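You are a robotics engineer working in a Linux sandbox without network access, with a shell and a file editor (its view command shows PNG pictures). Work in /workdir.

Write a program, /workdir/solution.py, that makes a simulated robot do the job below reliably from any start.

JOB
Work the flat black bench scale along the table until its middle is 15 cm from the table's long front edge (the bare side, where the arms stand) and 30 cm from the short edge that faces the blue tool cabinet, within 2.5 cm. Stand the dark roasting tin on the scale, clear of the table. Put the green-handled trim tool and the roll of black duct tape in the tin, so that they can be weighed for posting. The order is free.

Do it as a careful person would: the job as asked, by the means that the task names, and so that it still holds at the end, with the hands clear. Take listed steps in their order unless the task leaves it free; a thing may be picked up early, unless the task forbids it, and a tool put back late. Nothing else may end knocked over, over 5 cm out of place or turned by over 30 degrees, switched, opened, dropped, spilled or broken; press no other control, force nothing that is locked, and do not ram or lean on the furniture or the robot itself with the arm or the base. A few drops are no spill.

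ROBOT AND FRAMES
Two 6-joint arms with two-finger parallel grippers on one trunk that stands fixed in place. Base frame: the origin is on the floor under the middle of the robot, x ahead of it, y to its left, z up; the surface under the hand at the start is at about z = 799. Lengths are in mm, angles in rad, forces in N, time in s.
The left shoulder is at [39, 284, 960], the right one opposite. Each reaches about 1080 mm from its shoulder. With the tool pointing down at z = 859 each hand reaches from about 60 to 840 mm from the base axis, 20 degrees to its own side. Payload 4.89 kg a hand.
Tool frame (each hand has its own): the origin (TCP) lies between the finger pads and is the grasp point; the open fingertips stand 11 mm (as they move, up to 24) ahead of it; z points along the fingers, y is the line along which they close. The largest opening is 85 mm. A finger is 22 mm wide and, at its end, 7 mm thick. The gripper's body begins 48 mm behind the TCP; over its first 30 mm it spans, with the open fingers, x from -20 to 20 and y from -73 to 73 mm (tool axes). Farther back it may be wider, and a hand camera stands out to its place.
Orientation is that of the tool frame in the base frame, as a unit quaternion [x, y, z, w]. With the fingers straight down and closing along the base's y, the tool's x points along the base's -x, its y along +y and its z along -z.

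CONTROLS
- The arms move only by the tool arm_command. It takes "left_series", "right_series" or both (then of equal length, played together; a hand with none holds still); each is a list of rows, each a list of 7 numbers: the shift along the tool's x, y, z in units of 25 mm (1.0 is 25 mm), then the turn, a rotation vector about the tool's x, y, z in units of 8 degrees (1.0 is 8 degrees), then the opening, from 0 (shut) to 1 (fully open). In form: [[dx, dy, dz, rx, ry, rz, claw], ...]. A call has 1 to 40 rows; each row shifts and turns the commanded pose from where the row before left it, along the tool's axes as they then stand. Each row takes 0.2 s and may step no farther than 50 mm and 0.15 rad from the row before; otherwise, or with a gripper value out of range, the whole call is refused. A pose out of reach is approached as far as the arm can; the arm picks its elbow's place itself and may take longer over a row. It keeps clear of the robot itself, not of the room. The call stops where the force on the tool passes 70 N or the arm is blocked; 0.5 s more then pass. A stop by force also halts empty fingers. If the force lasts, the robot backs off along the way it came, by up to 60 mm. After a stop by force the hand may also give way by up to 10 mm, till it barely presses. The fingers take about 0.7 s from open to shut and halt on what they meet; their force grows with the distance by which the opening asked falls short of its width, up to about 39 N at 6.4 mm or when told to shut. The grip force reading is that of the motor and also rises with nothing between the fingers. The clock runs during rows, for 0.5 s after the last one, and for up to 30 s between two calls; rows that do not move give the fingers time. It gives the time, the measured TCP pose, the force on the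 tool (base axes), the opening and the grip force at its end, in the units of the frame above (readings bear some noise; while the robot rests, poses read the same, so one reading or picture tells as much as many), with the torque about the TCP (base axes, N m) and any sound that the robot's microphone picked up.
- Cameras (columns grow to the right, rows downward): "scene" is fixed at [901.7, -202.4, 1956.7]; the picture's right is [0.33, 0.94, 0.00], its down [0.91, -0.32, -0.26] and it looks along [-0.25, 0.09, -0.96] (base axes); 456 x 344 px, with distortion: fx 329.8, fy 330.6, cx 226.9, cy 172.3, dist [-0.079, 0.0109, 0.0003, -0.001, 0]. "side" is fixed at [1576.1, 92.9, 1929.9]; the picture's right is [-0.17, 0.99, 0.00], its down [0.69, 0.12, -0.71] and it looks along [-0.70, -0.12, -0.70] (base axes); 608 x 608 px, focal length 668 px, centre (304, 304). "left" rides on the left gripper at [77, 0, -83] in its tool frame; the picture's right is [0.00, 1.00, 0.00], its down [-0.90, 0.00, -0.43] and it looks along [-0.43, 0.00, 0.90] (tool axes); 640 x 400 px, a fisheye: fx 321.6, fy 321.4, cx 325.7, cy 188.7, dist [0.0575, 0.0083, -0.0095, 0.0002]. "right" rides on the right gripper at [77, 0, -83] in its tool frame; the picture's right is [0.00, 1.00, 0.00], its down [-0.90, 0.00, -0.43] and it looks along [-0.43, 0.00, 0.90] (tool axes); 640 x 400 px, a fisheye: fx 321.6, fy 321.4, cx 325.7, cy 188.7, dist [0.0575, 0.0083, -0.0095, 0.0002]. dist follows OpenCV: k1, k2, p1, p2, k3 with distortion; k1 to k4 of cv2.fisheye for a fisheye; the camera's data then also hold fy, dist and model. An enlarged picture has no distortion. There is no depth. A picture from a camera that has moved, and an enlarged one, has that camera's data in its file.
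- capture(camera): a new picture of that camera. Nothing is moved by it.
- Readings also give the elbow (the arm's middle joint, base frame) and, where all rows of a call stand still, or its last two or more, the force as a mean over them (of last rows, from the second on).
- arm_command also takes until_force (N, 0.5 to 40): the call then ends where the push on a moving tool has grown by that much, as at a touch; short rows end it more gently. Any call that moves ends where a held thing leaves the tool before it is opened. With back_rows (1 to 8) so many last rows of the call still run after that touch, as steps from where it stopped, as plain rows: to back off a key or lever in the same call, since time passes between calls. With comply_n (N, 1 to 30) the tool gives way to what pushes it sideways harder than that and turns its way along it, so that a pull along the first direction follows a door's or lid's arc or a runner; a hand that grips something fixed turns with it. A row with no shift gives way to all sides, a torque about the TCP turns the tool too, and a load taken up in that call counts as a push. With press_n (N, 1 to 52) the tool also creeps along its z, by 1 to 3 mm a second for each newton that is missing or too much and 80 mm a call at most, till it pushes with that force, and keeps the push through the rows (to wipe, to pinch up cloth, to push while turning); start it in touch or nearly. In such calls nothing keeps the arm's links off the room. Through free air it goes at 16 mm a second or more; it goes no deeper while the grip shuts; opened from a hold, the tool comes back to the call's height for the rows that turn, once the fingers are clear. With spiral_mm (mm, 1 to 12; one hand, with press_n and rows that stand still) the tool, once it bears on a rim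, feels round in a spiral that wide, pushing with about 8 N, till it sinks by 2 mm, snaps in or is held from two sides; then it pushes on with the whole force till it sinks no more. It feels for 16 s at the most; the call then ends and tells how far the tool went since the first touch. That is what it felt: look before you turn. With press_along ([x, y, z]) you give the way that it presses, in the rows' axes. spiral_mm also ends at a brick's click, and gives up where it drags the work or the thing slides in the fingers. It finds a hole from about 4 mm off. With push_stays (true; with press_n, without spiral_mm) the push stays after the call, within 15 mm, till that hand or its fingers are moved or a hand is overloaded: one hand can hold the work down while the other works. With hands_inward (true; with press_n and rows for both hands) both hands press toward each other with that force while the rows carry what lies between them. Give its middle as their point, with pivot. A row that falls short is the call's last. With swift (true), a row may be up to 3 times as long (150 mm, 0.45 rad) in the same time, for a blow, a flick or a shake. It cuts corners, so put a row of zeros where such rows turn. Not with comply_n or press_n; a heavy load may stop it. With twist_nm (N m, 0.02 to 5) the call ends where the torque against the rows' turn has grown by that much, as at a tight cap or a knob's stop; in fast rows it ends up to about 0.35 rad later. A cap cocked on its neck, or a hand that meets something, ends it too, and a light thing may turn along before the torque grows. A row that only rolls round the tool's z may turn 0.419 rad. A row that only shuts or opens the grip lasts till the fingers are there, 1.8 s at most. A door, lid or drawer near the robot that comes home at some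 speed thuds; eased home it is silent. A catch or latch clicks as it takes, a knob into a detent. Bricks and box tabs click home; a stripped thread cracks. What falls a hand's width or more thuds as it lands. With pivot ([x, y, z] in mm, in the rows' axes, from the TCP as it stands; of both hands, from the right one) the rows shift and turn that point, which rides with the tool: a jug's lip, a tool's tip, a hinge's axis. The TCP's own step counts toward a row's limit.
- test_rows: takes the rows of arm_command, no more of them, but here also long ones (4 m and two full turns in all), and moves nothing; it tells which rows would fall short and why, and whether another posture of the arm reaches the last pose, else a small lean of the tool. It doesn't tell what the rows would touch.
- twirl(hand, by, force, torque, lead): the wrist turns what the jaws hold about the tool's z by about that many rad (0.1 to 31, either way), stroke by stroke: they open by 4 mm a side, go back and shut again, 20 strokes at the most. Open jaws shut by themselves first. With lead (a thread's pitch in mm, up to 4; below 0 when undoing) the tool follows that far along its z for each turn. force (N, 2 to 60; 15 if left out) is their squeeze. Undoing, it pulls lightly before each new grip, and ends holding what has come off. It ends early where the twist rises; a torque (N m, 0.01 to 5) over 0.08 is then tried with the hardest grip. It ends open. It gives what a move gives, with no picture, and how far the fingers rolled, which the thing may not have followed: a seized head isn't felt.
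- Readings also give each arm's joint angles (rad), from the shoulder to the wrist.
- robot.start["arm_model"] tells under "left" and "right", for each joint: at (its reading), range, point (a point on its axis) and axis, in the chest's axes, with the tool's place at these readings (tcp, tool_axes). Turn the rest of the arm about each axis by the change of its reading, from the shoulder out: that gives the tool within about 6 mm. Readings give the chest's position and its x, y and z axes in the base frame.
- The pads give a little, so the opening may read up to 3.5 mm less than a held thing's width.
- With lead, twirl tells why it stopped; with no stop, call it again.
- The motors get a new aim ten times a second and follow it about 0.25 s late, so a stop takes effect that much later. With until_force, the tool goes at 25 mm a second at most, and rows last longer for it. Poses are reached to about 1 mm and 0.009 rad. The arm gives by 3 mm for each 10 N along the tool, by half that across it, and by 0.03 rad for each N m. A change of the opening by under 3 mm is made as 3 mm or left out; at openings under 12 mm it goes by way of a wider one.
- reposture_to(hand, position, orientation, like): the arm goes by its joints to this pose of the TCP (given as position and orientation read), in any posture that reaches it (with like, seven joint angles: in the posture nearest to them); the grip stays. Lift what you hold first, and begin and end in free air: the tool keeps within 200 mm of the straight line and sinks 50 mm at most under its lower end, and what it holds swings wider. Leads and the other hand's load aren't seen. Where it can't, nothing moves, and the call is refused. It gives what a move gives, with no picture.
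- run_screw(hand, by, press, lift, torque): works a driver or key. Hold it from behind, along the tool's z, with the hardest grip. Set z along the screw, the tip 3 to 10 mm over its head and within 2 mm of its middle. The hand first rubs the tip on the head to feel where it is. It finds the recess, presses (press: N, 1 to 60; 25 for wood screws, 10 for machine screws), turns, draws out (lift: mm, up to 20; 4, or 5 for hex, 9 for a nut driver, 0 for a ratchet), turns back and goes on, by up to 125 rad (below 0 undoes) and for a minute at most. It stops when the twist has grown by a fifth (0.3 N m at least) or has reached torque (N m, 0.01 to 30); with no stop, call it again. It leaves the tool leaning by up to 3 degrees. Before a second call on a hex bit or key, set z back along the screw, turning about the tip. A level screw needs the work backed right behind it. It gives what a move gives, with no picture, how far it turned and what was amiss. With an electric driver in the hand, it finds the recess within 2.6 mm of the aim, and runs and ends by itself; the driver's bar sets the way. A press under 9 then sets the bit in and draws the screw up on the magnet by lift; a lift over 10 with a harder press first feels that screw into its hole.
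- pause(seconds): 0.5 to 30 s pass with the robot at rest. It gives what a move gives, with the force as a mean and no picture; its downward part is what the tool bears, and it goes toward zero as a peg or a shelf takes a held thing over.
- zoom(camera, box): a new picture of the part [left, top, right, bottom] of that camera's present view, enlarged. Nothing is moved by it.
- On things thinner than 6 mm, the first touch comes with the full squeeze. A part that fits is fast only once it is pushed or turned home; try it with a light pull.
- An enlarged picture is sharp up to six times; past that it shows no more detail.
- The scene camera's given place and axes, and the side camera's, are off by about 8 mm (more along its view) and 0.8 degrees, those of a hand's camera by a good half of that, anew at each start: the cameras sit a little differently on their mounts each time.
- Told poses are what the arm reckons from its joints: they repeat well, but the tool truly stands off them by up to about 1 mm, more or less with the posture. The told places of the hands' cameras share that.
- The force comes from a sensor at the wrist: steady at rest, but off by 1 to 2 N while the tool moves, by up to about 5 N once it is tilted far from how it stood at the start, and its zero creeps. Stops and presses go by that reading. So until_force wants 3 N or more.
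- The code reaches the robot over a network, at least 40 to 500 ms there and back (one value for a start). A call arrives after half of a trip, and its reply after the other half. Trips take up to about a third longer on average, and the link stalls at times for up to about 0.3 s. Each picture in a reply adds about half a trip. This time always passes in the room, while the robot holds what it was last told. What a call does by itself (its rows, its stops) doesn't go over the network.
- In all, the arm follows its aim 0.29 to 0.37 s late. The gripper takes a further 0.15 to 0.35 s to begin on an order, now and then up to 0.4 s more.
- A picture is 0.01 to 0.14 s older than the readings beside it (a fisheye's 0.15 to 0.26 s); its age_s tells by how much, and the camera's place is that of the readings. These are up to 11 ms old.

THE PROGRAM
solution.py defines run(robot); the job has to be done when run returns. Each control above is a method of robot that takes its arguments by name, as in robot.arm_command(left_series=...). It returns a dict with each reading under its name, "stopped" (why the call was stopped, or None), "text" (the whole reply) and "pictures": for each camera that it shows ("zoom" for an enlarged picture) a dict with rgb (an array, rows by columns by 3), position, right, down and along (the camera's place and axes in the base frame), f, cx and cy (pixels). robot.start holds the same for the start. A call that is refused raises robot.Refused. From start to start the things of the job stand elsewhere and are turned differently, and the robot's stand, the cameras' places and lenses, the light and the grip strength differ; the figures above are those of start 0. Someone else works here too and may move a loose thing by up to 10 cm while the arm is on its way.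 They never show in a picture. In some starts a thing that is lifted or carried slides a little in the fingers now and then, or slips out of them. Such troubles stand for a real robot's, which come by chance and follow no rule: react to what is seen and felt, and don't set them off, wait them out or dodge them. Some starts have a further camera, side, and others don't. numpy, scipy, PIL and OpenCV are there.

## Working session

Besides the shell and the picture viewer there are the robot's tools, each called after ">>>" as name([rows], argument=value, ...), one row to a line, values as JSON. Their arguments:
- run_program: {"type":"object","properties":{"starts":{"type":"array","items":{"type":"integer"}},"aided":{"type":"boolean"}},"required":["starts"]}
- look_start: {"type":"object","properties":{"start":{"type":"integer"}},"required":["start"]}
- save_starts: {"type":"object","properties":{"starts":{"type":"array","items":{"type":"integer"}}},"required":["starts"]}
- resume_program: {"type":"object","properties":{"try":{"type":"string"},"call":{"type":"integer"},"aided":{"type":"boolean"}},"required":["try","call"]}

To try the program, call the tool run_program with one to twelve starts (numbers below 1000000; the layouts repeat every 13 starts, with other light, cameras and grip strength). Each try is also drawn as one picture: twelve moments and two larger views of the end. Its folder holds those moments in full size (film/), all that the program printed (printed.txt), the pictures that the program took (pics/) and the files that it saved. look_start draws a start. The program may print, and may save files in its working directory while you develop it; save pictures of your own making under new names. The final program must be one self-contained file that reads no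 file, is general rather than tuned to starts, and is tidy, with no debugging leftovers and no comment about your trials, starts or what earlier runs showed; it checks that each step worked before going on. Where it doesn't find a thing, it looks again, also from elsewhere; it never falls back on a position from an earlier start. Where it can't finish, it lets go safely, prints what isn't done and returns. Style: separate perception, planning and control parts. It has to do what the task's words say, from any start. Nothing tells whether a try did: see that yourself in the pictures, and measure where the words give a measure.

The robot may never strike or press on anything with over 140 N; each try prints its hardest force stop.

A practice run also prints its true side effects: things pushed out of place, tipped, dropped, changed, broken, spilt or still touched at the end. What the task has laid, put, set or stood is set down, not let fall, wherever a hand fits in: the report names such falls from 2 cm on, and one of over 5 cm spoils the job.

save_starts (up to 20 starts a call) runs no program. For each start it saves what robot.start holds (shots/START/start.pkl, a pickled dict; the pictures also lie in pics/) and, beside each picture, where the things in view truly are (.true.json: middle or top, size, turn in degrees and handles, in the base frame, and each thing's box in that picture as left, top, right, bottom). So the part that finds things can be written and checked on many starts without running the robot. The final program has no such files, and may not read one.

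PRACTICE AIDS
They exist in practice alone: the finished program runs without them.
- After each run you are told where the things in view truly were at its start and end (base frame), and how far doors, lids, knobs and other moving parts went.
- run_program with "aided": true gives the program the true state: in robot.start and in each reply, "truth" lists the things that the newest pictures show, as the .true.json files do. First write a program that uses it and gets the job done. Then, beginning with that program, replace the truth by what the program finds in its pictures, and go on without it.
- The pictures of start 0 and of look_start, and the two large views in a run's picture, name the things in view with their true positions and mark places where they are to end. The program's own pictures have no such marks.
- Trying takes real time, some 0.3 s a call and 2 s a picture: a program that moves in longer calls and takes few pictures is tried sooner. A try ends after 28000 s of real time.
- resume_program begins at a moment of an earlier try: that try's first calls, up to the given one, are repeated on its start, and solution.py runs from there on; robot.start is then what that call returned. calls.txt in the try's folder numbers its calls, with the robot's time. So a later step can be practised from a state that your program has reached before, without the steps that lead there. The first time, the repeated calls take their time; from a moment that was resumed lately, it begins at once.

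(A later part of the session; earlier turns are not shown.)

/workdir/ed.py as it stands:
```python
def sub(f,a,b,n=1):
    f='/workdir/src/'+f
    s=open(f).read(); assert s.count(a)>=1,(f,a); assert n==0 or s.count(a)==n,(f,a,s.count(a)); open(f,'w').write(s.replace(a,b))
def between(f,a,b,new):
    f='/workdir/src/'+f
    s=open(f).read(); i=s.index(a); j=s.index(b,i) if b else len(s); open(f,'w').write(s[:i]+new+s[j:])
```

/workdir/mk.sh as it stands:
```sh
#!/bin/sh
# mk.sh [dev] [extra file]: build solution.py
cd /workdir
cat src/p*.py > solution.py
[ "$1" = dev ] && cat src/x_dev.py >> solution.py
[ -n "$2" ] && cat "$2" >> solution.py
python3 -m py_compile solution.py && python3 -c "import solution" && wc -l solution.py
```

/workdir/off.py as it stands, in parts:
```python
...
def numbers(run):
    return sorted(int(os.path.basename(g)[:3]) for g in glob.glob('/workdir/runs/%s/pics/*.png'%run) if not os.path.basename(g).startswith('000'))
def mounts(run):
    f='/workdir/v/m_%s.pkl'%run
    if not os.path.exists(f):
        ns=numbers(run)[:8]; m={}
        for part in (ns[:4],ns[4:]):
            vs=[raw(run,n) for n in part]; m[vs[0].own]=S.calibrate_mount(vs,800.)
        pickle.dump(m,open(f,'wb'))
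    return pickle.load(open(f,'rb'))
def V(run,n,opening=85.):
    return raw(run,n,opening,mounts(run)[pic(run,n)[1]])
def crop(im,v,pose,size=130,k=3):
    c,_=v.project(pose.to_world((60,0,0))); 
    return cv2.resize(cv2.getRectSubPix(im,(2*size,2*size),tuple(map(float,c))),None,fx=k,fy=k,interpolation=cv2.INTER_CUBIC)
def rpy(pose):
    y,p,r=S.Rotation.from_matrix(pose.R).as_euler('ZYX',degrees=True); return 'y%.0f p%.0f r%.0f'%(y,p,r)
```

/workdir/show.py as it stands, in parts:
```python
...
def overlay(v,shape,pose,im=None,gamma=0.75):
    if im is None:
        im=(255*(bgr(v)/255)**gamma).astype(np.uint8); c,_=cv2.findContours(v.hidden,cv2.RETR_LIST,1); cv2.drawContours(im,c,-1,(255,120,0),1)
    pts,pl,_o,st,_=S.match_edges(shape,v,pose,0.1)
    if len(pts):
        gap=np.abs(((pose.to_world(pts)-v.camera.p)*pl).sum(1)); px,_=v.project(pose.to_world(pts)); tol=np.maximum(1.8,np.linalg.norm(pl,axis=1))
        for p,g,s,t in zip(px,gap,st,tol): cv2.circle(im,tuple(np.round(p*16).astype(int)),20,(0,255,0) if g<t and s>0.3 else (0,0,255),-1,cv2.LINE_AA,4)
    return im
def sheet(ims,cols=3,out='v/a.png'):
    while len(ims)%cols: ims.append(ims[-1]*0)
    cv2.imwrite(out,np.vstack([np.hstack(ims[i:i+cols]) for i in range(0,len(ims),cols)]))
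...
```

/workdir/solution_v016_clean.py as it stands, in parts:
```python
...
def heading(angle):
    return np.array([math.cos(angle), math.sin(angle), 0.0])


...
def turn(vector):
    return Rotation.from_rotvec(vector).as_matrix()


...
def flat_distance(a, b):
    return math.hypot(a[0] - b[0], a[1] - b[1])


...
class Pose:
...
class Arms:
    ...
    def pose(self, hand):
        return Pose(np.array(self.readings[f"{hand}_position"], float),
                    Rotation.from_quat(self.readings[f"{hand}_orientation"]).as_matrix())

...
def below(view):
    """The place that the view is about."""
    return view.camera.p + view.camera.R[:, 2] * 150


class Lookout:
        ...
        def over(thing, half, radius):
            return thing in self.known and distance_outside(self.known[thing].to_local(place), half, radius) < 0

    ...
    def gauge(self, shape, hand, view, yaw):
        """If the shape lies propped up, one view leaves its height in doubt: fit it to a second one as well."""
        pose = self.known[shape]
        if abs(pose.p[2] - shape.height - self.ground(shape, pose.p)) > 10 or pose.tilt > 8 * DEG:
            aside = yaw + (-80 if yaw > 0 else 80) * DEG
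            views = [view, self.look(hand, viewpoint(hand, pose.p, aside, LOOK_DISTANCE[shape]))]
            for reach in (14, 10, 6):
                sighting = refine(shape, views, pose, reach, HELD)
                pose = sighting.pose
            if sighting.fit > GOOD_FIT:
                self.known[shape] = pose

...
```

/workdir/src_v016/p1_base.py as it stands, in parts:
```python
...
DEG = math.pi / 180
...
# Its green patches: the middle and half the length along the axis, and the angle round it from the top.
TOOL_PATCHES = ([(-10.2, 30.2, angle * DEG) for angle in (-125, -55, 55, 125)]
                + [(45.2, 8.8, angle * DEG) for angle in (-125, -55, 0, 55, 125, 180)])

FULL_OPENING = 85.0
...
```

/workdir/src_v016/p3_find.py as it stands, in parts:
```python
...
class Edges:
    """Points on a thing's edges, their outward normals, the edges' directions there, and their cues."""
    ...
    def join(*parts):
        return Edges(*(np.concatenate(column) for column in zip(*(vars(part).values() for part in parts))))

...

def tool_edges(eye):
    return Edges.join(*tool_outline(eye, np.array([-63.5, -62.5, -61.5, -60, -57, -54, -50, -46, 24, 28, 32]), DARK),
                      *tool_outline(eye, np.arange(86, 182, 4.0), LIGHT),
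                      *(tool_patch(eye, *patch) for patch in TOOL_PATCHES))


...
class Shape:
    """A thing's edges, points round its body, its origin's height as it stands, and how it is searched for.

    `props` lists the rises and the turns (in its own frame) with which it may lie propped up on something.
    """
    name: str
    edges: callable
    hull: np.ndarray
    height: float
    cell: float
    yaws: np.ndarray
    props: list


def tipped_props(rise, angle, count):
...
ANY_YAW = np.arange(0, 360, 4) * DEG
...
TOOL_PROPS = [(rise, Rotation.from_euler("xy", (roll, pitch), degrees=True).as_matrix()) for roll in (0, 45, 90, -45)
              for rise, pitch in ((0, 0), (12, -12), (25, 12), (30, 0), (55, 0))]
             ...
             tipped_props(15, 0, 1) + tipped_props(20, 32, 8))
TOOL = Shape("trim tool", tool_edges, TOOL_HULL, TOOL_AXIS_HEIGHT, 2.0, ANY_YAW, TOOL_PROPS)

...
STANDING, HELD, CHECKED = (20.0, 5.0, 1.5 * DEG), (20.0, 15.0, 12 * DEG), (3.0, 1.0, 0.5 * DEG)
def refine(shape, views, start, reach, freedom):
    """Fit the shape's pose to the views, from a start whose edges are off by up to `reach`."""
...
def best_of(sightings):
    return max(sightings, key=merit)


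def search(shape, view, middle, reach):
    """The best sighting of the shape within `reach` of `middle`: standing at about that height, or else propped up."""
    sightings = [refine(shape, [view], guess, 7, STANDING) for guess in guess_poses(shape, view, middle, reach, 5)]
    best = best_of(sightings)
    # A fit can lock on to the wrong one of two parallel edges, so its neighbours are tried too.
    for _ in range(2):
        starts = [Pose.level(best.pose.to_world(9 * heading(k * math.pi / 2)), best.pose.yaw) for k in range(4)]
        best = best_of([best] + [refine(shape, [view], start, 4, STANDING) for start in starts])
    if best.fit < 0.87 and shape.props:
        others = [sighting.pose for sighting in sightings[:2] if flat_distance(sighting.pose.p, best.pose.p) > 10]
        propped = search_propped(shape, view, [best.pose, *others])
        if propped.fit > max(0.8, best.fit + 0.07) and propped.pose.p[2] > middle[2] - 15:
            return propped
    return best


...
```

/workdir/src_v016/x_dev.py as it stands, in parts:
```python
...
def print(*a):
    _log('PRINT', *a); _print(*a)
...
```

View /workdir/v/a.png

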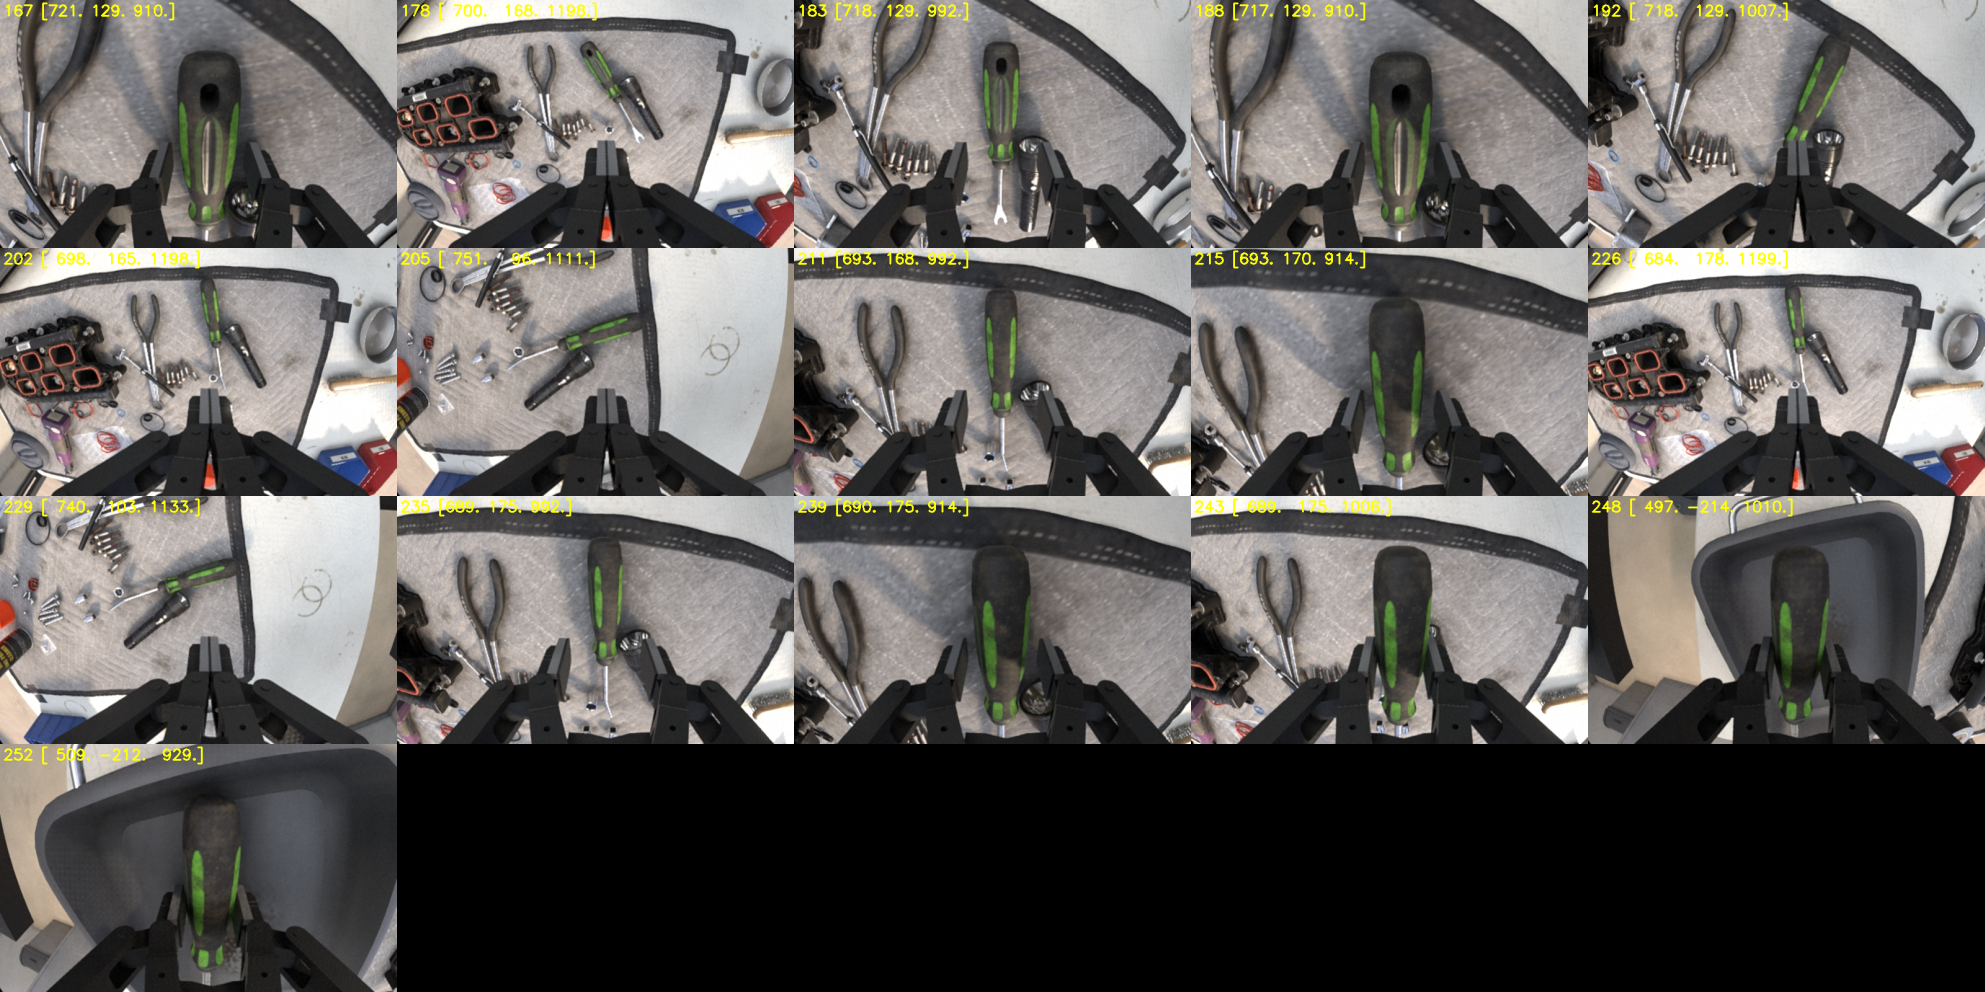

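```bash
cd /workdir && python3 - <<'E'
from ed import *
sub('p1_base.py','''TOOL_PATCHES = ([(-10.2, 30.2, angle * DEG) for angle in (-125, -55, 55, 125)]
                + [(45.2, 8.8, angle * DEG) for angle in (-125, -55, 0, 55, 125, 180)])
''','''TOOL_PATCHES = ([(-10.2, 30.2, angle * DEG) for angle in (-129, -53, 53, 129)]
                + [(45.2, 8.8, angle * DEG) for angle in (-120, -58, 0, 58, 120, 180)])
''')
sub('p3_find.py','''def tool_edges(eye):
    return Edges.join(''','''def tool_edges(eye):
    """The fork is flat and bent, so it counts only where the eye faces it."""
    shank_end = 182 if abs(eye[2]) > abs(eye[1]) else 147
    return Edges.join(''')
sub('p3_find.py','np.arange(86, 182, 4.0)','np.arange(86, shank_end, 4.0)')
E
cat > u2.py <<'E'
from off import *
import time
cases=[('017_start803152',158,(490,140,812),0)]+[('017_start803152',n,(520,-286,834),85) for n in (191,238,241,245,249,252,256)]+\
 [('017_start4571',n,(750,195,815),0) for n in (157,178,202,205,226,229)]+[('017_start4571',n,(520,-290,834),85) for n in numbers('017_start4571') if n>252 and (n<268 or n>=numbers('017_start4571')[-1])]
ims=[]
for run,n,mid,op in cases:
    v=V(run,n,op); t0=time.time(); s=S.search(S.TOOL,v,np.array(mid,float),50)
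    print(run[9:],n,s.pose.p.round(1),rpy(s.pose),'%.2f %.2f'%(s.fit,s.seen),'%.1fs'%(time.time()-t0))
    ims.append(crop(overlay(v,S.TOOL,s.pose),v,s.pose,110,1.5))
sheet(ims,6)
E
python3 u2.py
```

```text
803152 158 [487.6 141.6 816. ] y1 p-5 r96 0.93 1.00 1.9s
803152 191 [ 510.4 -285.6  860.7] y-78 p19 r94 0.90 1.00 1.3s
803152 238 [ 512.3 -285.2  852.5] y-76 p11 r-87 0.87 1.00 2.0s
803152 241 [ 513.8 -291.1  857.8] y-81 p5 r95 0.87 1.00 2.0s
803152 245 [ 514.4 -280.3  857.1] y-81 p8 r93 0.91 1.00 1.9s
803152 249 [ 513.6 -283.4  848.1] y-79 p9 r94 0.87 1.00 1.8s
803152 252 [ 511.8 -285.6  860.5] y-77 p19 r94 0.88 1.00 1.9s
803152 256 [ 512.7 -278.1  859.5] y-80 p9 r93 0.91 1.00 1.9s
4571 157 [783.5 165.7 815.5] y31 p-0 r-0 0.89 0.95 0.5s
4571 178 [781.4 163.8 814.1] y30 p0 r-0 0.97 1.00 0.5s
4571 202 [764.  176.2 828.9] y8 p-20 r94 0.95 0.94 2.0s
4571 205 [765.  176.3 821.2] y5 p-10 r96 0.89 1.00 2.0s
4571 226 [762.1 182.5 818.8] y6 p-6 r78 0.92 0.95 1.9s
4571 229 [762.7 182.9 816.4] y5 p-6 r76 0.89 1.00 1.9s
4571 259 [ 506.6 -287.6  859.6] y-77 p17 r65 0.90 1.00 1.8s
4571 262 [ 470. -340.  834.] y0 p0 r0 0.00 0.00 0.3s
4571 267 [ 565.1 -342.2  834. ] y-23 p-0 r0 0.57 0.13 1.6s
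4571 296 [ 516.5 -292.4  839.8] y-82 p4 r70 0.82 0.93 2.0s
```

```bash
cd /workdir && python3 - <<'E'
from ed import *
sub('p3_find.py','''    `props` lists the rises and the turns (in its own frame) with which it may lie propped up on something.
''','''    `props` lists the rises and the turns (in its own frame) with which it may lie propped up on something,
    and `rolls` the angles about its x axis by which it may lie rolled over.
''')
sub('p3_find.py','''    props: list
''','''    props: list
    rolls: tuple = ()
''')
sub('p3_find.py','2.0, ANY_YAW, TOOL_PROPS)','2.0, ANY_YAW, TOOL_PROPS,\n             tuple(np.arange(-75, 91, 15) * DEG))')
sub('p3_find.py','''    if best.fit < 0.87 and shape.props:
''','''    if best.fit < 0.87:
        starts = [best.pose @ Pose(np.zeros(3), turn(roll * heading(0))) for roll in shape.rolls]
        best = best_of([best] + [refine(shape, [view], start, 7, STANDING) for start in starts])
    if best.fit < 0.87 and shape.props:
''')
E
python3 u2.py
```

```text
803152 158 [487.6 141.6 812. ] y2 p-0 r90 0.94 1.00 0.8s
803152 191 [ 514.8 -285.8  836. ] y-81 p0 r90 0.86 1.00 1.6s
803152 238 [ 516.6 -287.6  837.3] y-82 p0 r90 0.85 1.00 2.4s
803152 241 [ 516.8 -288.7  837. ] y-82 p0 r90 0.88 1.00 0.8s
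803152 245 [ 516.8 -285.8  836.8] y-82 p0 r90 0.93 1.00 0.8s
803152 249 [ 518.  -286.9  834.8] y-82 p0 r90 0.87 1.00 2.2s
803152 252 [ 517.2 -286.8  836.6] y-82 p0 r90 0.87 1.00 0.8s
803152 256 [ 517.4 -287.   835.7] y-82 p0 r90 0.90 1.00 0.8s
4571 157 [783.5 165.7 815.5] y31 p-0 r-0 0.89 0.95 0.5s
4571 178 [781.4 163.8 814.1] y30 p0 r-0 0.97 1.00 0.5s
4571 202 [766.6 176.3 811.3] y8 p-0 r90 0.97 1.00 0.8s
4571 205 [764.6 176.6 817.5] y8 p-0 r91 0.87 1.00 0.8s
4571 226 [762.3 182.1 815. ] y7 p-0 r76 0.91 0.98 0.8s
4571 229 [762.6 183.5 813.4] y6 p-0 r75 0.91 1.00 0.8s
4571 259 [ 513.7 -288.1  834.9] y-82 p0 r75 0.90 1.00 0.8s
4571 262 [ 470. -340.  834.] y0 p0 r0 0.00 0.00 0.3s
4571 267 [ 564.2 -347.3  833.8] y-22 p-0 r30 0.68 0.14 1.7s
4571 296 [ 517.9 -291.6  834.8] y-83 p0 r75 0.83 0.92 2.2s
```

View /workdir/v/a.png

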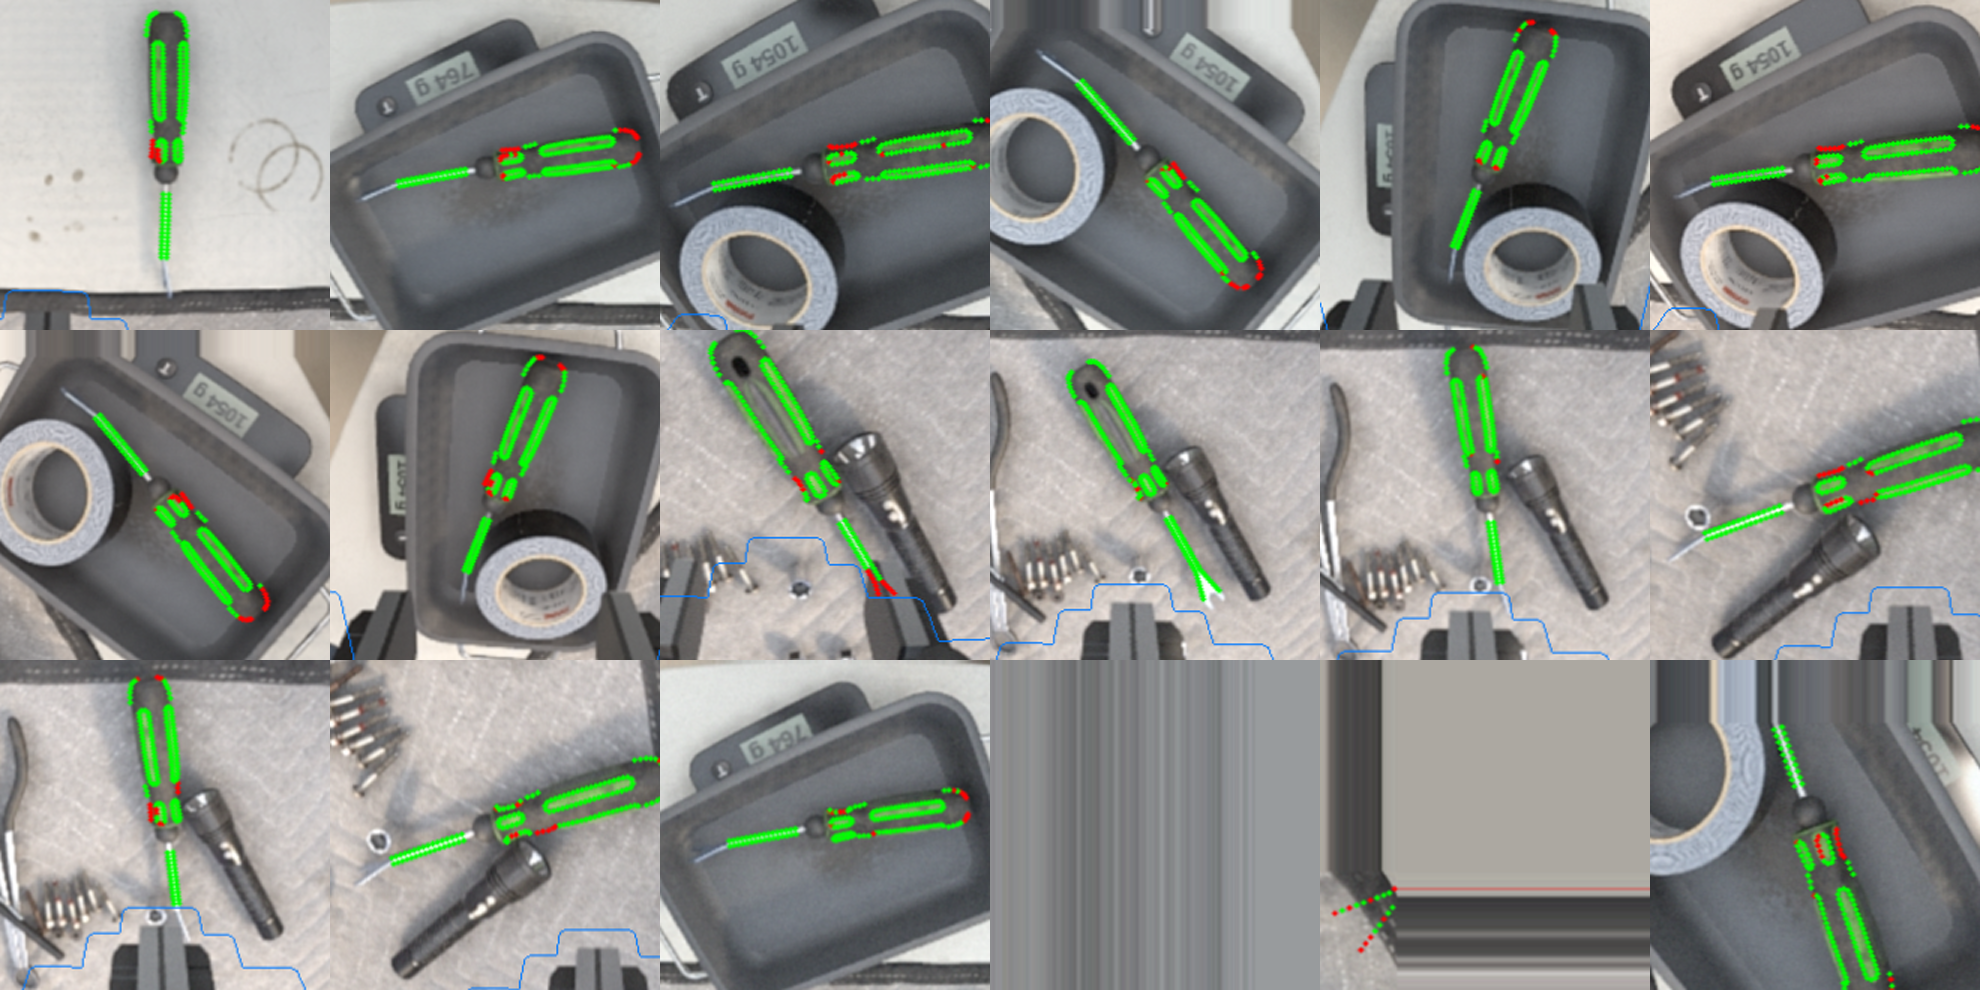

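```bash
cd /workdir && python3 - <<'E'
from ed import *
sub('p3_find.py','''    rolls: tuple = ()
''','''    rolls: tuple = ()

    def slope(self, pose):
        """How far from level it lies; a roll does not count."""
        return math.asin(min(1.0, abs(pose.R[2, 0]))) if self.rolls else pose.tilt
''')
import glob
for f in glob.glob('src/p*.py'):
    if 'or pose.tilt > 8 * DEG' in open(f).read(): sub(f[4:],'or pose.tilt > 8 * DEG','or shape.slope(pose) > 8 * DEG')
E
nproc; cat > u3.py <<'E'
from off import *
from multiprocessing import Pool
def job(a):
    run,n,truth=a
    v=V(run,n,85); mid=S.below(v); mid[2]=815
    s=S.search(S.TOOL,v,mid,350)
    return run,n,s.pose.p.round(0),rpy(s.pose),s.fit,s.seen,S.flat_distance(s.pose.p,truth)
if __name__=='__main__':
    run='017_start803152'; mounts(run)
    jobs=[(run,n,(517,-287)) for n in numbers(run) if 200<n<380]
    for run in ('016_start100','016_start103','016_start108','017_start77018','017_start999001','017_start389214'):
        mounts(run); jobs+=[(run,n,(0,0)) for n in numbers(run)[:10]]
    res=Pool(4).map(job,jobs)
    far=[r for r in res if r[0]=='017_start803152' and r[6]>40]
    print('false, 803152:',sorted([(round(r[4],2),round(r[5],2),r[1]) for r in far])[-8:])
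    print('true, 803152:',sorted([(round(r[4],2),r[1]) for r in res if r[0]=='017_start803152' and r[6]<=40]))
    for r in res:
        if r[0]!='017_start803152' and r[4]>0.66: print(r[0][9:],r[1],r[2],r[3],'%.2f %.2f'%r[4:6])
E
time python3 u3.py
```

```text
2
false, 803152: [(0.51, 1.0, 279), (0.53, 1.0, 348), (0.53, 1.0, 355), (0.55, 0.56, 358), (0.55, 1.0, 290), (0.55, 1.0, 344), (0.75, 0.36, 221), (0.9, 0.28, 212)]
true, 803152: [(0.54, 224), (0.56, 229), (0.81, 318), (0.83, 252), (0.83, 268), (0.83, 315), (0.84, 234), (0.84, 265), (0.84, 330), (0.84, 334), (0.85, 366), (0.85, 369), (0.85, 372), (0.86, 238), (0.86, 271), (0.86, 276), (0.86, 307), (0.86, 326), (0.87, 249), (0.87, 304), (0.87, 337), (0.87, 341), (0.88, 256), (0.88, 310), (0.88, 375), (0.89, 241), (0.9, 301), (0.91, 245), (0.91, 322), (0.92, 205), (0.92, 260)]
100 8 [733. 215. 815.] y31 p0 r-0 0.96 1.00
100 12 [733. 215. 816.] y31 p0 r-0 0.97 1.00
100 16 [733. 214. 816.] y31 p0 r0 0.96 0.98
103 5 [669. 120. 817.] y96 p-0 r-15 0.67 0.50
103 8 [782. 167. 815.] y31 p-0 r-0 0.86 1.00
103 12 [782. 167. 815.] y31 p0 r-0 0.95 1.00
103 16 [782. 167. 815.] y31 p0 r-0 0.94 1.00
108 8 [733. 267. 816.] y31 p0 r-0 0.96 1.00
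108 12 [734. 266. 817.] y31 p0 r0 0.95 1.00
108 16 [734. 266. 816.] y31 p-0 r0 0.96 1.00
77018 9 [733. 267. 816.] y31 p-0 r-0 0.97 1.00
77018 13 [734. 266. 818.] y32 p0 r0 0.96 1.00
77018 17 [734. 266. 818.] y32 p-0 r0 0.97 1.00
999001 5 [699. 177. 844.] y28 p4 r2 0.87 0.89
999001 8 [733. 167. 815.] y31 p-0 r-0 0.94 1.00
999001 12 [734. 167. 817.] y31 p0 r-0 0.96 1.00
999001 16 [734. 167. 817.] y31 p0 r-0 0.96 1.00
389214 5 [727. 167. 820.] y31 p-0 r0 0.92 0.89
389214 9 [734. 165. 815.] y31 p-0 r-0 0.93 1.00
389214 13 [734. 166. 816.] y31 p0 r-0 0.96 1.00
389214 17 [734. 166. 818.] y31 p0 r-0 0.96 1.00
real	2m24.783s
user	4m28.761s
sys	0m6.013s
```

```bash
cd /workdir && ./mk.sh dev && cat tr.sh
```

```text
1554 solution.py
#!/bin/sh
# tr.sh RUN [width]: short trace (no free moves)
grep -v "capture\| test every\| [RL] [0-9]*  \[.*w [4-8][0-9]\.[0-9] g[0-9]* $" /workdir/runs/$1/trace.txt | cut -c1-${2:-180}
```

>>> run_program(starts=[4571,803152], aided=true)

```text
start 4571: the program ran to its end; ended at 345 s after 186 calls; force stops 0; side effects: none; picture: runs/018_start4571/film.png
truly, at the start (base frame, mm): bench scale middle [542.0, -211.0, 806.0], turned -65.0 degrees; bare table strip top [525.0, 150.0, 797.0], turned -90.0 degrees; roasting tin middle [522.0, 245.0, 822.0], turned 52.0 degrees; bench scale pan top [558.0, -203.0, 815.0], turned -65.0 degrees; trim clip tool middle [836.0, 198.0, 813.0], turned -90.0 degrees; duct tape roll middle [921.0, -548.0, 824.0], turned 92.0 degrees; bench scale tare button middle [487.0, -297.0, 816.0], slid to -0.0 (shut 0.0, open 2.0); rail bolt middle [835.0, -305.0, 853.0], turned -90.0 degrees; near right captive bolt middle [842.0, -416.0, 849.0], slid to -0.0 (shut 0.0, open 10.0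); port gasket middle [862.0, -345.0, 869.0], turned -90.0 degrees; dust cap middle [804.0, -478.0, 811.0], turned -90.0 degrees; port gasket middle [847.0, -242.0, 869.0], turned -90.0 degrees; rail bolt middle [820.0, -197.0, 853.0], turned -90.0 degrees; oil-stained paper wad middle [852.0, -343.0, 832.0]; port gasket middle [831.0, -138.0, 869.0], turned -90.0 degrees; port gasket middle [916.0, -297.0, 869.0], turned -90.0 degrees
truly, at the end (base frame, mm): bench scale middle [531.0, -353.0, 806.0], turned -65.0 degrees; bare table strip top [525.0, 150.0, 797.0], turned -90.0 degrees; roasting tin middle [551.0, -341.0, 840.0], turned 113.0 degrees; bench scale pan top [547.0, -345.0, 815.0], turned -65.0 degrees; trim clip tool middle [522.0, -353.0, 832.0], turned 156.0 degrees; duct tape roll middle [598.0, -397.0, 843.0], turned 75.0 degrees; bench scale tare button middle [476.0, -439.0, 816.0], slid to -0.0 (shut 0.0, open 2.0)
truly, parts that move: bench scale tare button slides from 0 (shut) to 2 (open) mm: -0 at the start, -0 to -0 on the way, -0 at the end; near right captive bolt slides from 0 (shut) to 10 (open) mm: -0 at the start, -0 to -0 on the way, -0 at the end; near left captive bolt slides from 0 (shut) to 10 (open) mm: -0 at the start, -0 to -0 on the way, -0 at the end; lockout tail cap turns from 0 (shut) to 90 (open) degrees: 0 at the start, 0 to 0 on the way, 0 at the end; pliers handle turns from 0 (shut) to 22 (open) degrees: -0 at the start, -0 to -0 on the way, -0 at the end; near second captive bolt slides from 0 (shut) to 10 (open) mm: -0 at the start, -0 to -0 on the way, -0 at the end; near third captive bolt slides from 0 (shut) to 10 (open) mm: -0 at the start, -0 to -0 on the way, -0 at the end; far right captive bolt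 slides from 0 (shut) to 10 (open) mm: -0 at the start, -0 to -0 on the way, -0 at the end
Done.

start 803152: the program ran to its end; ended at 352 s after 175 calls; force stops 0; side effects: none; picture: runs/018_start803152/film.png
truly, at the start (base frame, mm): bench scale middle [569.0, -196.0, 806.0], turned -65.0 degrees; bare table strip top [525.0, 150.0, 797.0], turned -90.0 degrees; roasting tin middle [533.0, 234.0, 822.0], turned -80.0 degrees; bench scale pan top [585.0, -189.0, 815.0], turned -65.0 degrees; trim clip tool middle [836.0, 198.0, 813.0], turned -90.0 degrees; duct tape roll middle [943.0, -499.0, 824.0], turned -90.0 degrees; bench scale tare button middle [514.0, -282.0, 816.0], slid to -0.0 (shut 0.0, open 2.0); near third captive bolt middle [800.0, -320.0, 842.0], slid to -0.0 (shut 0.0, open 10.0); rail bolt middle [820.0, -198.0, 853.0], turned -90.0 degrees; rail bolt middle [835.0, -305.0, 853.0], turned -90.0 degrees; port gasket middle [847.0, -243.0, 869.0], turned -90.0 degrees; port gasket middle [831.0, -138.0, 869.0], turned -90.0 degrees; port gasket middle [862.0, -345.0, 869.0], turned -90.0 degrees; flashlight middle [856.0, 252.0, 817.0], turned -58.0 degrees; oil-stained paper wad middle [852.0, -343.0, 832.0]; near right captive bolt middle [842.0, -416.0, 849.0], slid to -0.0 (shut 0.0, open 10.0)
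truly, at the end (base frame, mm): bench scale middle [532.0, -354.0, 806.0], turned -65.0 degrees; bare table strip top [525.0, 150.0, 797.0], turned -90.0 degrees; roasting tin middle [553.0, -345.0, 840.0], turned -66.0 degrees; bench scale pan top [548.0, -346.0, 815.0], turned -65.0 degrees; trim clip tool middle [524.0, -357.0, 832.0], turned 157.0 degrees; duct tape roll middle [599.0, -399.0, 843.0], turned -4.0 degrees; bench scale tare button middle [477.0, -440.0, 816.0], slid to -0.0 (shut 0.0, open 2.0)
truly, parts that move: bench scale tare button slides from 0 (shut) to 2 (open) mm: -0 at the start, -0 to -0 on the way, -0 at the end; near third captive bolt slides from 0 (shut) to 10 (open) mm: -0 at the start, -0 to -0 on the way, -0 at the end; near right captive bolt slides from 0 (shut) to 10 (open) mm: -0 at the start, -0 to -0 on the way, -0 at the end; lockout tail cap turns from 0 (shut) to 90 (open) degrees: 0 at the start, 0 to 0 on the way, 0 at the end; pliers handle turns from 0 (shut) to 22 (open) degrees: -0 at the start, -0 to -0 on the way, -0 at the end; flashlight button slides from 0 (shut) to 2 (open) mm: -0 at the start, -0 to -0 on the way, -0 at the end; near second captive bolt slides from 0 (shut) to 10 (open) mm: -0 at the start, -0 to -0 on the way, -0 at the end; far right captive bolt slides from 0 (shut) to 10 (open) mm: -0 at the start, -0 to -0 on the way, -0 at the end
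Looking again: the tape is no longer where it was seen.
Done.
```

```bash
cd /workdir && for r in 018_start4571 018_start803152; do grep -n "trim tool" runs/$r/trace.txt | sed -n '2,3p' | cut -c1-100; a=$(grep -n "confirm.*trim tool" runs/$r/trace.txt | head -1 | cut -d: -f1); sed -n "$a,$((a+27))p" runs/$r/trace.txt | grep -v "capture" | cut -c1-190; done; echo; grep -h -A1 "held trim tool" runs/01[2-5]*/trace.txt | grep "moved in hand" | cut -c30- | awk '{print}' | python3 -c "
import sys,re,numpy as np
A=np.array([[float(x) for x in re.findall(r'-?\d+\.?\d*',l)] for l in sys.stdin if len(re.findall(r'-?\d+\.?\d*',l))==6]); print(len(A)); print(np.percentile(np.abs(A),[50,75,90,97,100],axis=0).round(1))"; grep -c "slipped\|held thing left" runs/01[2-7]*/printed.txt | grep -v ":0"
```

```text
135: 247.7     search30 trim tool (783.1 166.1 816.6 y31.6 t0.2) fit 0.95 seen 0.79 TRUE [836.0, 198
140: 253.0     confirm d0.8 trim tool (783.1 165.3 816.5 y31.5 t0.2) fit 0.89 seen 1.00 TRUE [836.0,
 253.0     confirm d0.8 trim tool (783.1 165.3 816.5 y31.5 t0.2) fit 0.89 seen 1.00 TRUE [836.0, 198.0, 813.0] y-90.0 t2 z[794.0, 832.0]
 254.1 #135 L 1  [774.4, 159.8, 907.3] y32 l0 F [0.6, -0.2, -0.1] T [0.01, 0.1, -0.01] w 49.1 g0 
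 260.1 #136 L 27 uf4.0 [775.1, 159.3, 826.7] y32 l0 F [0.6, -0.2, 0.2] T [0.02, 0.09, 0.01] w 49.1 g0 
 261.2     confirm d0.5 trim tool (782.8 165.6 816.7 y31.5 t0.2) fit 0.77 seen 0.71 TRUE [836.0, 198.0, 813.0] y-90.0 t2 z[794.0, 832.0]
 263.2 #139 L 1  [775.1, 159.3, 826.7] y32 l0 F [0.2, -0.5, 1.3] T [-0.01, 0.18, 0.01] w 34.0 g26 
 264.7 #140 L 4  [774.7, 160.5, 921.0] y32 l0 F [0.5, -0.1, -1.7] T [-0.02, 0.12, -0.01] w 34.0 g27 
 265.8     held trim tool (782.0 166.9 909.5 y32.8 t4.4) fit 0.78 seen 0.66 TRUE [836.0, 199.0, 907.0] y-90.0 t2 z[887.0, 926.0]
 265.8         moved in hand [-0.3  0.8 -1.2] [3.9 2.4 1.1]
 275.1 #143 L 40  [516.4, -70.0, 921.8] y-83 l5 F [0.4, 0.5, -1.6] T [-0.07, 0.07, 0.01] w 34.0 g27 
 277.4 #144 L 8  [509.0, -276.1, 922.6] y-83 l5 F [0.7, 0.1, -1.3] T [-0.01, 0.1, -0.01] w 34.3 g27 
 278.5     held trim tool (509.1 -285.4 910.1 y-82.6 t5.8) fit 0.75 seen 0.80 TRUE [517.0, -347.0, 905.0] y156.0 t5 z[881.0, 929.0]
 278.5         moved in hand [-0.7 -2.  -1.6] [-1.4  5.9 -0.8]
 278.5     confirm d2.0 tin (549.3 -341.5 867.0 y23.2 t0.5) fit 0.72 seen 0.50 TRUE [551.0, -341.0, 840.0] y113.0 t0 z[815.0, 865.0]
 279.9 #147 L 2  [512.0, -278.8, 923.0] y-83 l9 F [0.5, -0.1, -1.4] T [0.04, 0.04, -0.01] w 34.3 g26 
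 286.1 #148 L 29 uf4.0 [512.2, -279.1, 847.7] y-83 l8 F [0.8, -0.5, 0.0] T [0.06, 0.1, 0.0] w 34.3 g26 stopped in row 28 (left hand): the force on the tool changed
 287.1     held trim tool (513.0 -290.0 835.5 y-82.0 t0.1) fit 0.77 seen 0.78 TRUE [522.0, -352.0, 837.0] y156.0 t3 z[815.0, 858.0]
 287.1         moved in hand [ 0.2  0.1 -0.6] [-0.  -0.2  0. ]
 288.8 #151 L 1  [512.2, -279.0, 847.7] y-83 l8 F [0.6, -0.2, 0.3] T [0.01, 0.07, 0.0] w 48.3 g0 
 290.9 #152 L 7  [513.4, -269.8, 907.1] y-83 l8 F [0.7, 0.3, 0.2] T [-0.04, 0.08, -0.01] w 48.3 g0 
 295.8 #153 L 21  [397.4, 560.0, 1146.2] y0 l0 F [0.6, -0.4, 0.2] T [0.04, 0.08, 0.02] w 48.3 g0 
 298.2 #154 R 8  [516.4, -340.1, 1169.0] y0 l0 F [0.0, -0.1, 0.6] T [0.0, 0.0, 0.0] w 46.4 g0 
 299.3     search30 tin (547.7 -340.4 868.2 y23.5 t0.4) fit 0.92 seen 0.97 TRUE [551.0, -341.0, 840.0] y113.0 t0 z[815.0, 865.0]
 299.3     search30 scale (528.2 -353.0 815.9 y24.7 t0.1) fit 1.00 seen 0.34 TRUE [531.0, -353.0, 806.0] y-65.0 t0 z[797.0, 815.0]
113: 224.8     search30 trim tool (782.4 166.6 816.2 y31.6 t0.2) fit 0.96 seen 0.79 TRUE [836.0, 198
118: 230.7     confirm d0.4 trim tool (782.8 166.4 816.4 y31.5 t0.2) fit 0.90 seen 1.00 TRUE [836.0,
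 230.7     confirm d0.4 trim tool (782.8 166.4 816.4 y31.5 t0.2) fit 0.90 seen 1.00 TRUE [836.0, 198.0, 813.0] y-90.0 t2 z[794.0, 832.0]
 232.1 #113 L 1  [774.1, 161.4, 907.2] y31 l0 F [0.1, 0.1, 0.1] T [0.0, 0.01, 0.01] w 49.2 g0 
 238.3 #114 L 27 uf4.0 [773.8, 160.9, 825.8] y32 l0 F [0.0, 0.3, 0.1] T [-0.02, -0.01, 0.03] w 49.2 g0 
 239.6     confirm d0.3 trim tool (782.5 166.3 816.8 y31.5 t0.2) fit 0.81 seen 0.68 TRUE [836.0, 198.0, 813.0] y-90.0 t2 z[794.0, 832.0]
 242.2 #117 L 1  [773.9, 161.0, 825.9] y32 l0 F [0.0, 0.1, 0.2] T [-0.03, 0.02, 0.04] w 34.0 g35 
 243.8 #118 L 4  [774.0, 160.9, 919.9] y32 l0 F [0.2, 0.6, -1.8] T [-0.1, 0.03, 0.01] w 34.0 g35 
 245.0     held trim tool (782.2 166.5 911.3 y31.1 t2.3) fit 0.78 seen 0.58 TRUE [836.0, 198.0, 907.0] y-90.0 t2 z[888.0, 927.0]
 245.0         moved in hand [-0.6  0.5  0.7] [ 0.2  2.2 -0.5]
 254.4 #121 L 40  [516.0, -86.5, 920.0] y-80 l2 F [0.1, 0.6, -1.6] T [-0.07, 0.03, 0.01] w 34.0 g35 
 256.9 #122 L 8  [507.8, -280.0, 919.2] y-80 l2 F [0.1, 0.1, -1.7] T [0.0, 0.02, 0.01] w 34.0 g35 
 258.1     held trim tool (509.1 -290.2 910.5 y-80.3 t1.9) fit 0.80 seen 0.59 TRUE [519.0, -352.0, 910.0] y158.0 t0 z[894.0, 925.0]
 258.1         moved in hand [ 0.4 -0.6 -0.9] [1.4 1.2 0.4]
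 258.1     confirm d2.3 tin (550.8 -342.1 867.2 y24.3 t0.4) fit 0.72 seen 0.50 TRUE [551.0, -342.0, 840.0] y-66.0 t0 z[815.0, 865.0]
 260.0 #125 L 1  [512.5, -279.7, 920.5] y-80 l4 F [-0.4, 0.3, -1.1] T [-0.03, -0.06, 0.0] w 34.0 g34 
 266.3 #126 L 29 uf4.0 [512.6, -279.9, 844.6] y-80 l4 F [0.1, 0.4, -0.2] T [-0.05, -0.04, 0.02] w 34.0 g35 stopped in row 28 (left hand): the force on the tool changed
 267.5     held trim tool (514.2 -292.9 835.5 y-80.4 t3.1) fit 0.84 seen 0.66 TRUE [524.0, -355.0, 832.0] y158.0 t3 z[813.0, 852.0]
 267.5         moved in hand [ 2.3 -0.1  0.1] [0.3 3.2 0.5]
 269.7 #129 L 1  [512.2, -279.9, 844.7] y-80 l4 F [-0.4, 0.4, -0.6] T [-0.05, -0.05, 0.02] w 48.0 g0 
 272.1 #130 L 7  [513.5, -275.3, 906.9] y-80 l4 F [0.0, -0.1, -0.9] T [0.0, -0.01, 0.01] w 48.0 g0 
 277.1 #131 L 21  [399.9, 559.9, 1150.2] y0 l0 F [-0.3, 0.3, -0.3] T [-0.03, -0.05, 0.01] w 48.0 g0 
 279.7 #132 R 8  [517.7, -342.4, 1169.2] y0 l0 F [0.1, 0.5, -0.4] T [-0.06, 0.0, 0.01] w 46.8 g0 
 280.9     search30 tin (548.4 -342.2 868.1 y24.5 t0.4) fit 0.91 seen 1.00 TRUE [551.0, -342.0, 840.0] y-66.0 t0 z[815.0, 865.0]
 280.9     search30 scale (528.8 -354.7 815.4 y24.9 t0.1) fit 1.00 seen 0.34 TRUE [532.0, -354.0, 806.0] y-65.0 t0 z[797.0, 815.0]

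105
[[ 0.6  0.5  0.6  1.   0.6  0.2]
 [ 1.1  0.9  0.9  1.8  2.4  0.5]
 [ 1.6  1.2  1.7  2.6  3.7  0.6]
 [ 3.1  1.3  2.1  4.8  5.8  1.1]
 [ 6.1  1.6  5.3 12.8 10.4  1.6]]
runs/013_start16/printed.txt:2
runs/013_start18/printed.txt:1
runs/015_start22/printed.txt:1
runs/015_start30/printed.txt:1
runs/016_start101/printed.txt:1
runs/017_start4571/printed.txt:4
runs/017_start803152/printed.txt:1
```

```bash
cd /workdir; cat scen.py
```

```text
_KEYS = {(614.1,218.9):'toolright'}
_run1 = _run
def _run(robot):
    key = _KEYS.get(tuple(robot.start['left_position'][:2]), '')
    _log('SCENARIO', key)
    job = Job(robot); once = [True]
    def first():
        r = once[0]; once[0] = False; return r
    carry = job.carry
    def drop(hands):
        job.arms.grip(hands, 46.0 if job.load.shape is not TOOL else 60.0)
        job.arms.call('pause', seconds=1)
        job.arms.grip(hands, 46.0)
        job.known[job.load.shape] = job.held()
        for h in hands: job.load.grips.pop(h)
        job.load.trail = []
        raise Setback('dropped on purpose')
    if key == 'half':
        st = job.move_tin
        def mt(seat, stop):
            st(seat @ Pose.level((20, 115, 0)) if first() else seat, stop)
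        job.move_tin = mt
    if key == 'crowd':
        w = job.work
        def work():
            job.lookout.locate(SCALE, 'right')
            s = job.known[SCALE]
            seat = Pose.level((s.p[0] - 20, s.p[1] + 300, job.lookout.table + TIN_HEIGHT), 10 * DEG)
            job.move_tin(seat, seat); w()
        job.work = work
    if key == 'onehand':
        def c(poses):
            if len(job.load.grips) == 2 and first():
                end = poses[-1]
                carry([poses[0], end.moved((-10, 200, 0))]); drop(['right'])
            carry(poses)
        job.carry = c
    if key == 'toolrim':
        def c(poses):
            if job.load.shape is TOOL and len(poses) > 1 and first():
                carry(poses[:-1] + [poses[-1].moved((-10, 90, 0))]); drop(['left'])
            carry(poses)
        job.carry = c
    if key == 'taperim':
        def c(poses):
            if job.load.shape is TAPE and job.load.trail and first():
                carry([poses[-1].moved((35, 10, 0))]); drop(['right'])
            carry(poses)
        job.carry = c
    if key == 'tapemid':
        def c(poses):
            if job.load.shape is TAPE and job.load.trail and first():
                carry([poses[-1].moved((job.held().p - poses[-1].p) * 0.6)]); drop(['right'])
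            carry(poses)
        job.carry = c
    if key == 'tapelean':
        def c(poses):
            if job.load.shape is TAPE and job.load.trail and first():
                end = poses[-1]
                carry([end.moved((job.held().p - end.p) * 0.6)]); drop(['right'])
            carry(poses)
        job.carry = c
    if key == 'toolright':
        def c(poses):
            if job.load.shape is TOOL and len(poses) > 1 and first():
                carry(poses[:-1] + [poses[-1].moved((40, 40, 0)) @ Pose.level((60, 0, 0), 50 * DEG)]); drop(['left'])
            carry(poses)
        job.carry = c
    if key == 'dropin':
        def c(poses):
            carry(poses)
            if job.load.shape is TAPE and len(job.load.trail) > 1 and first():
                drop(['right'])
        job.carry = c
    job.run()
```

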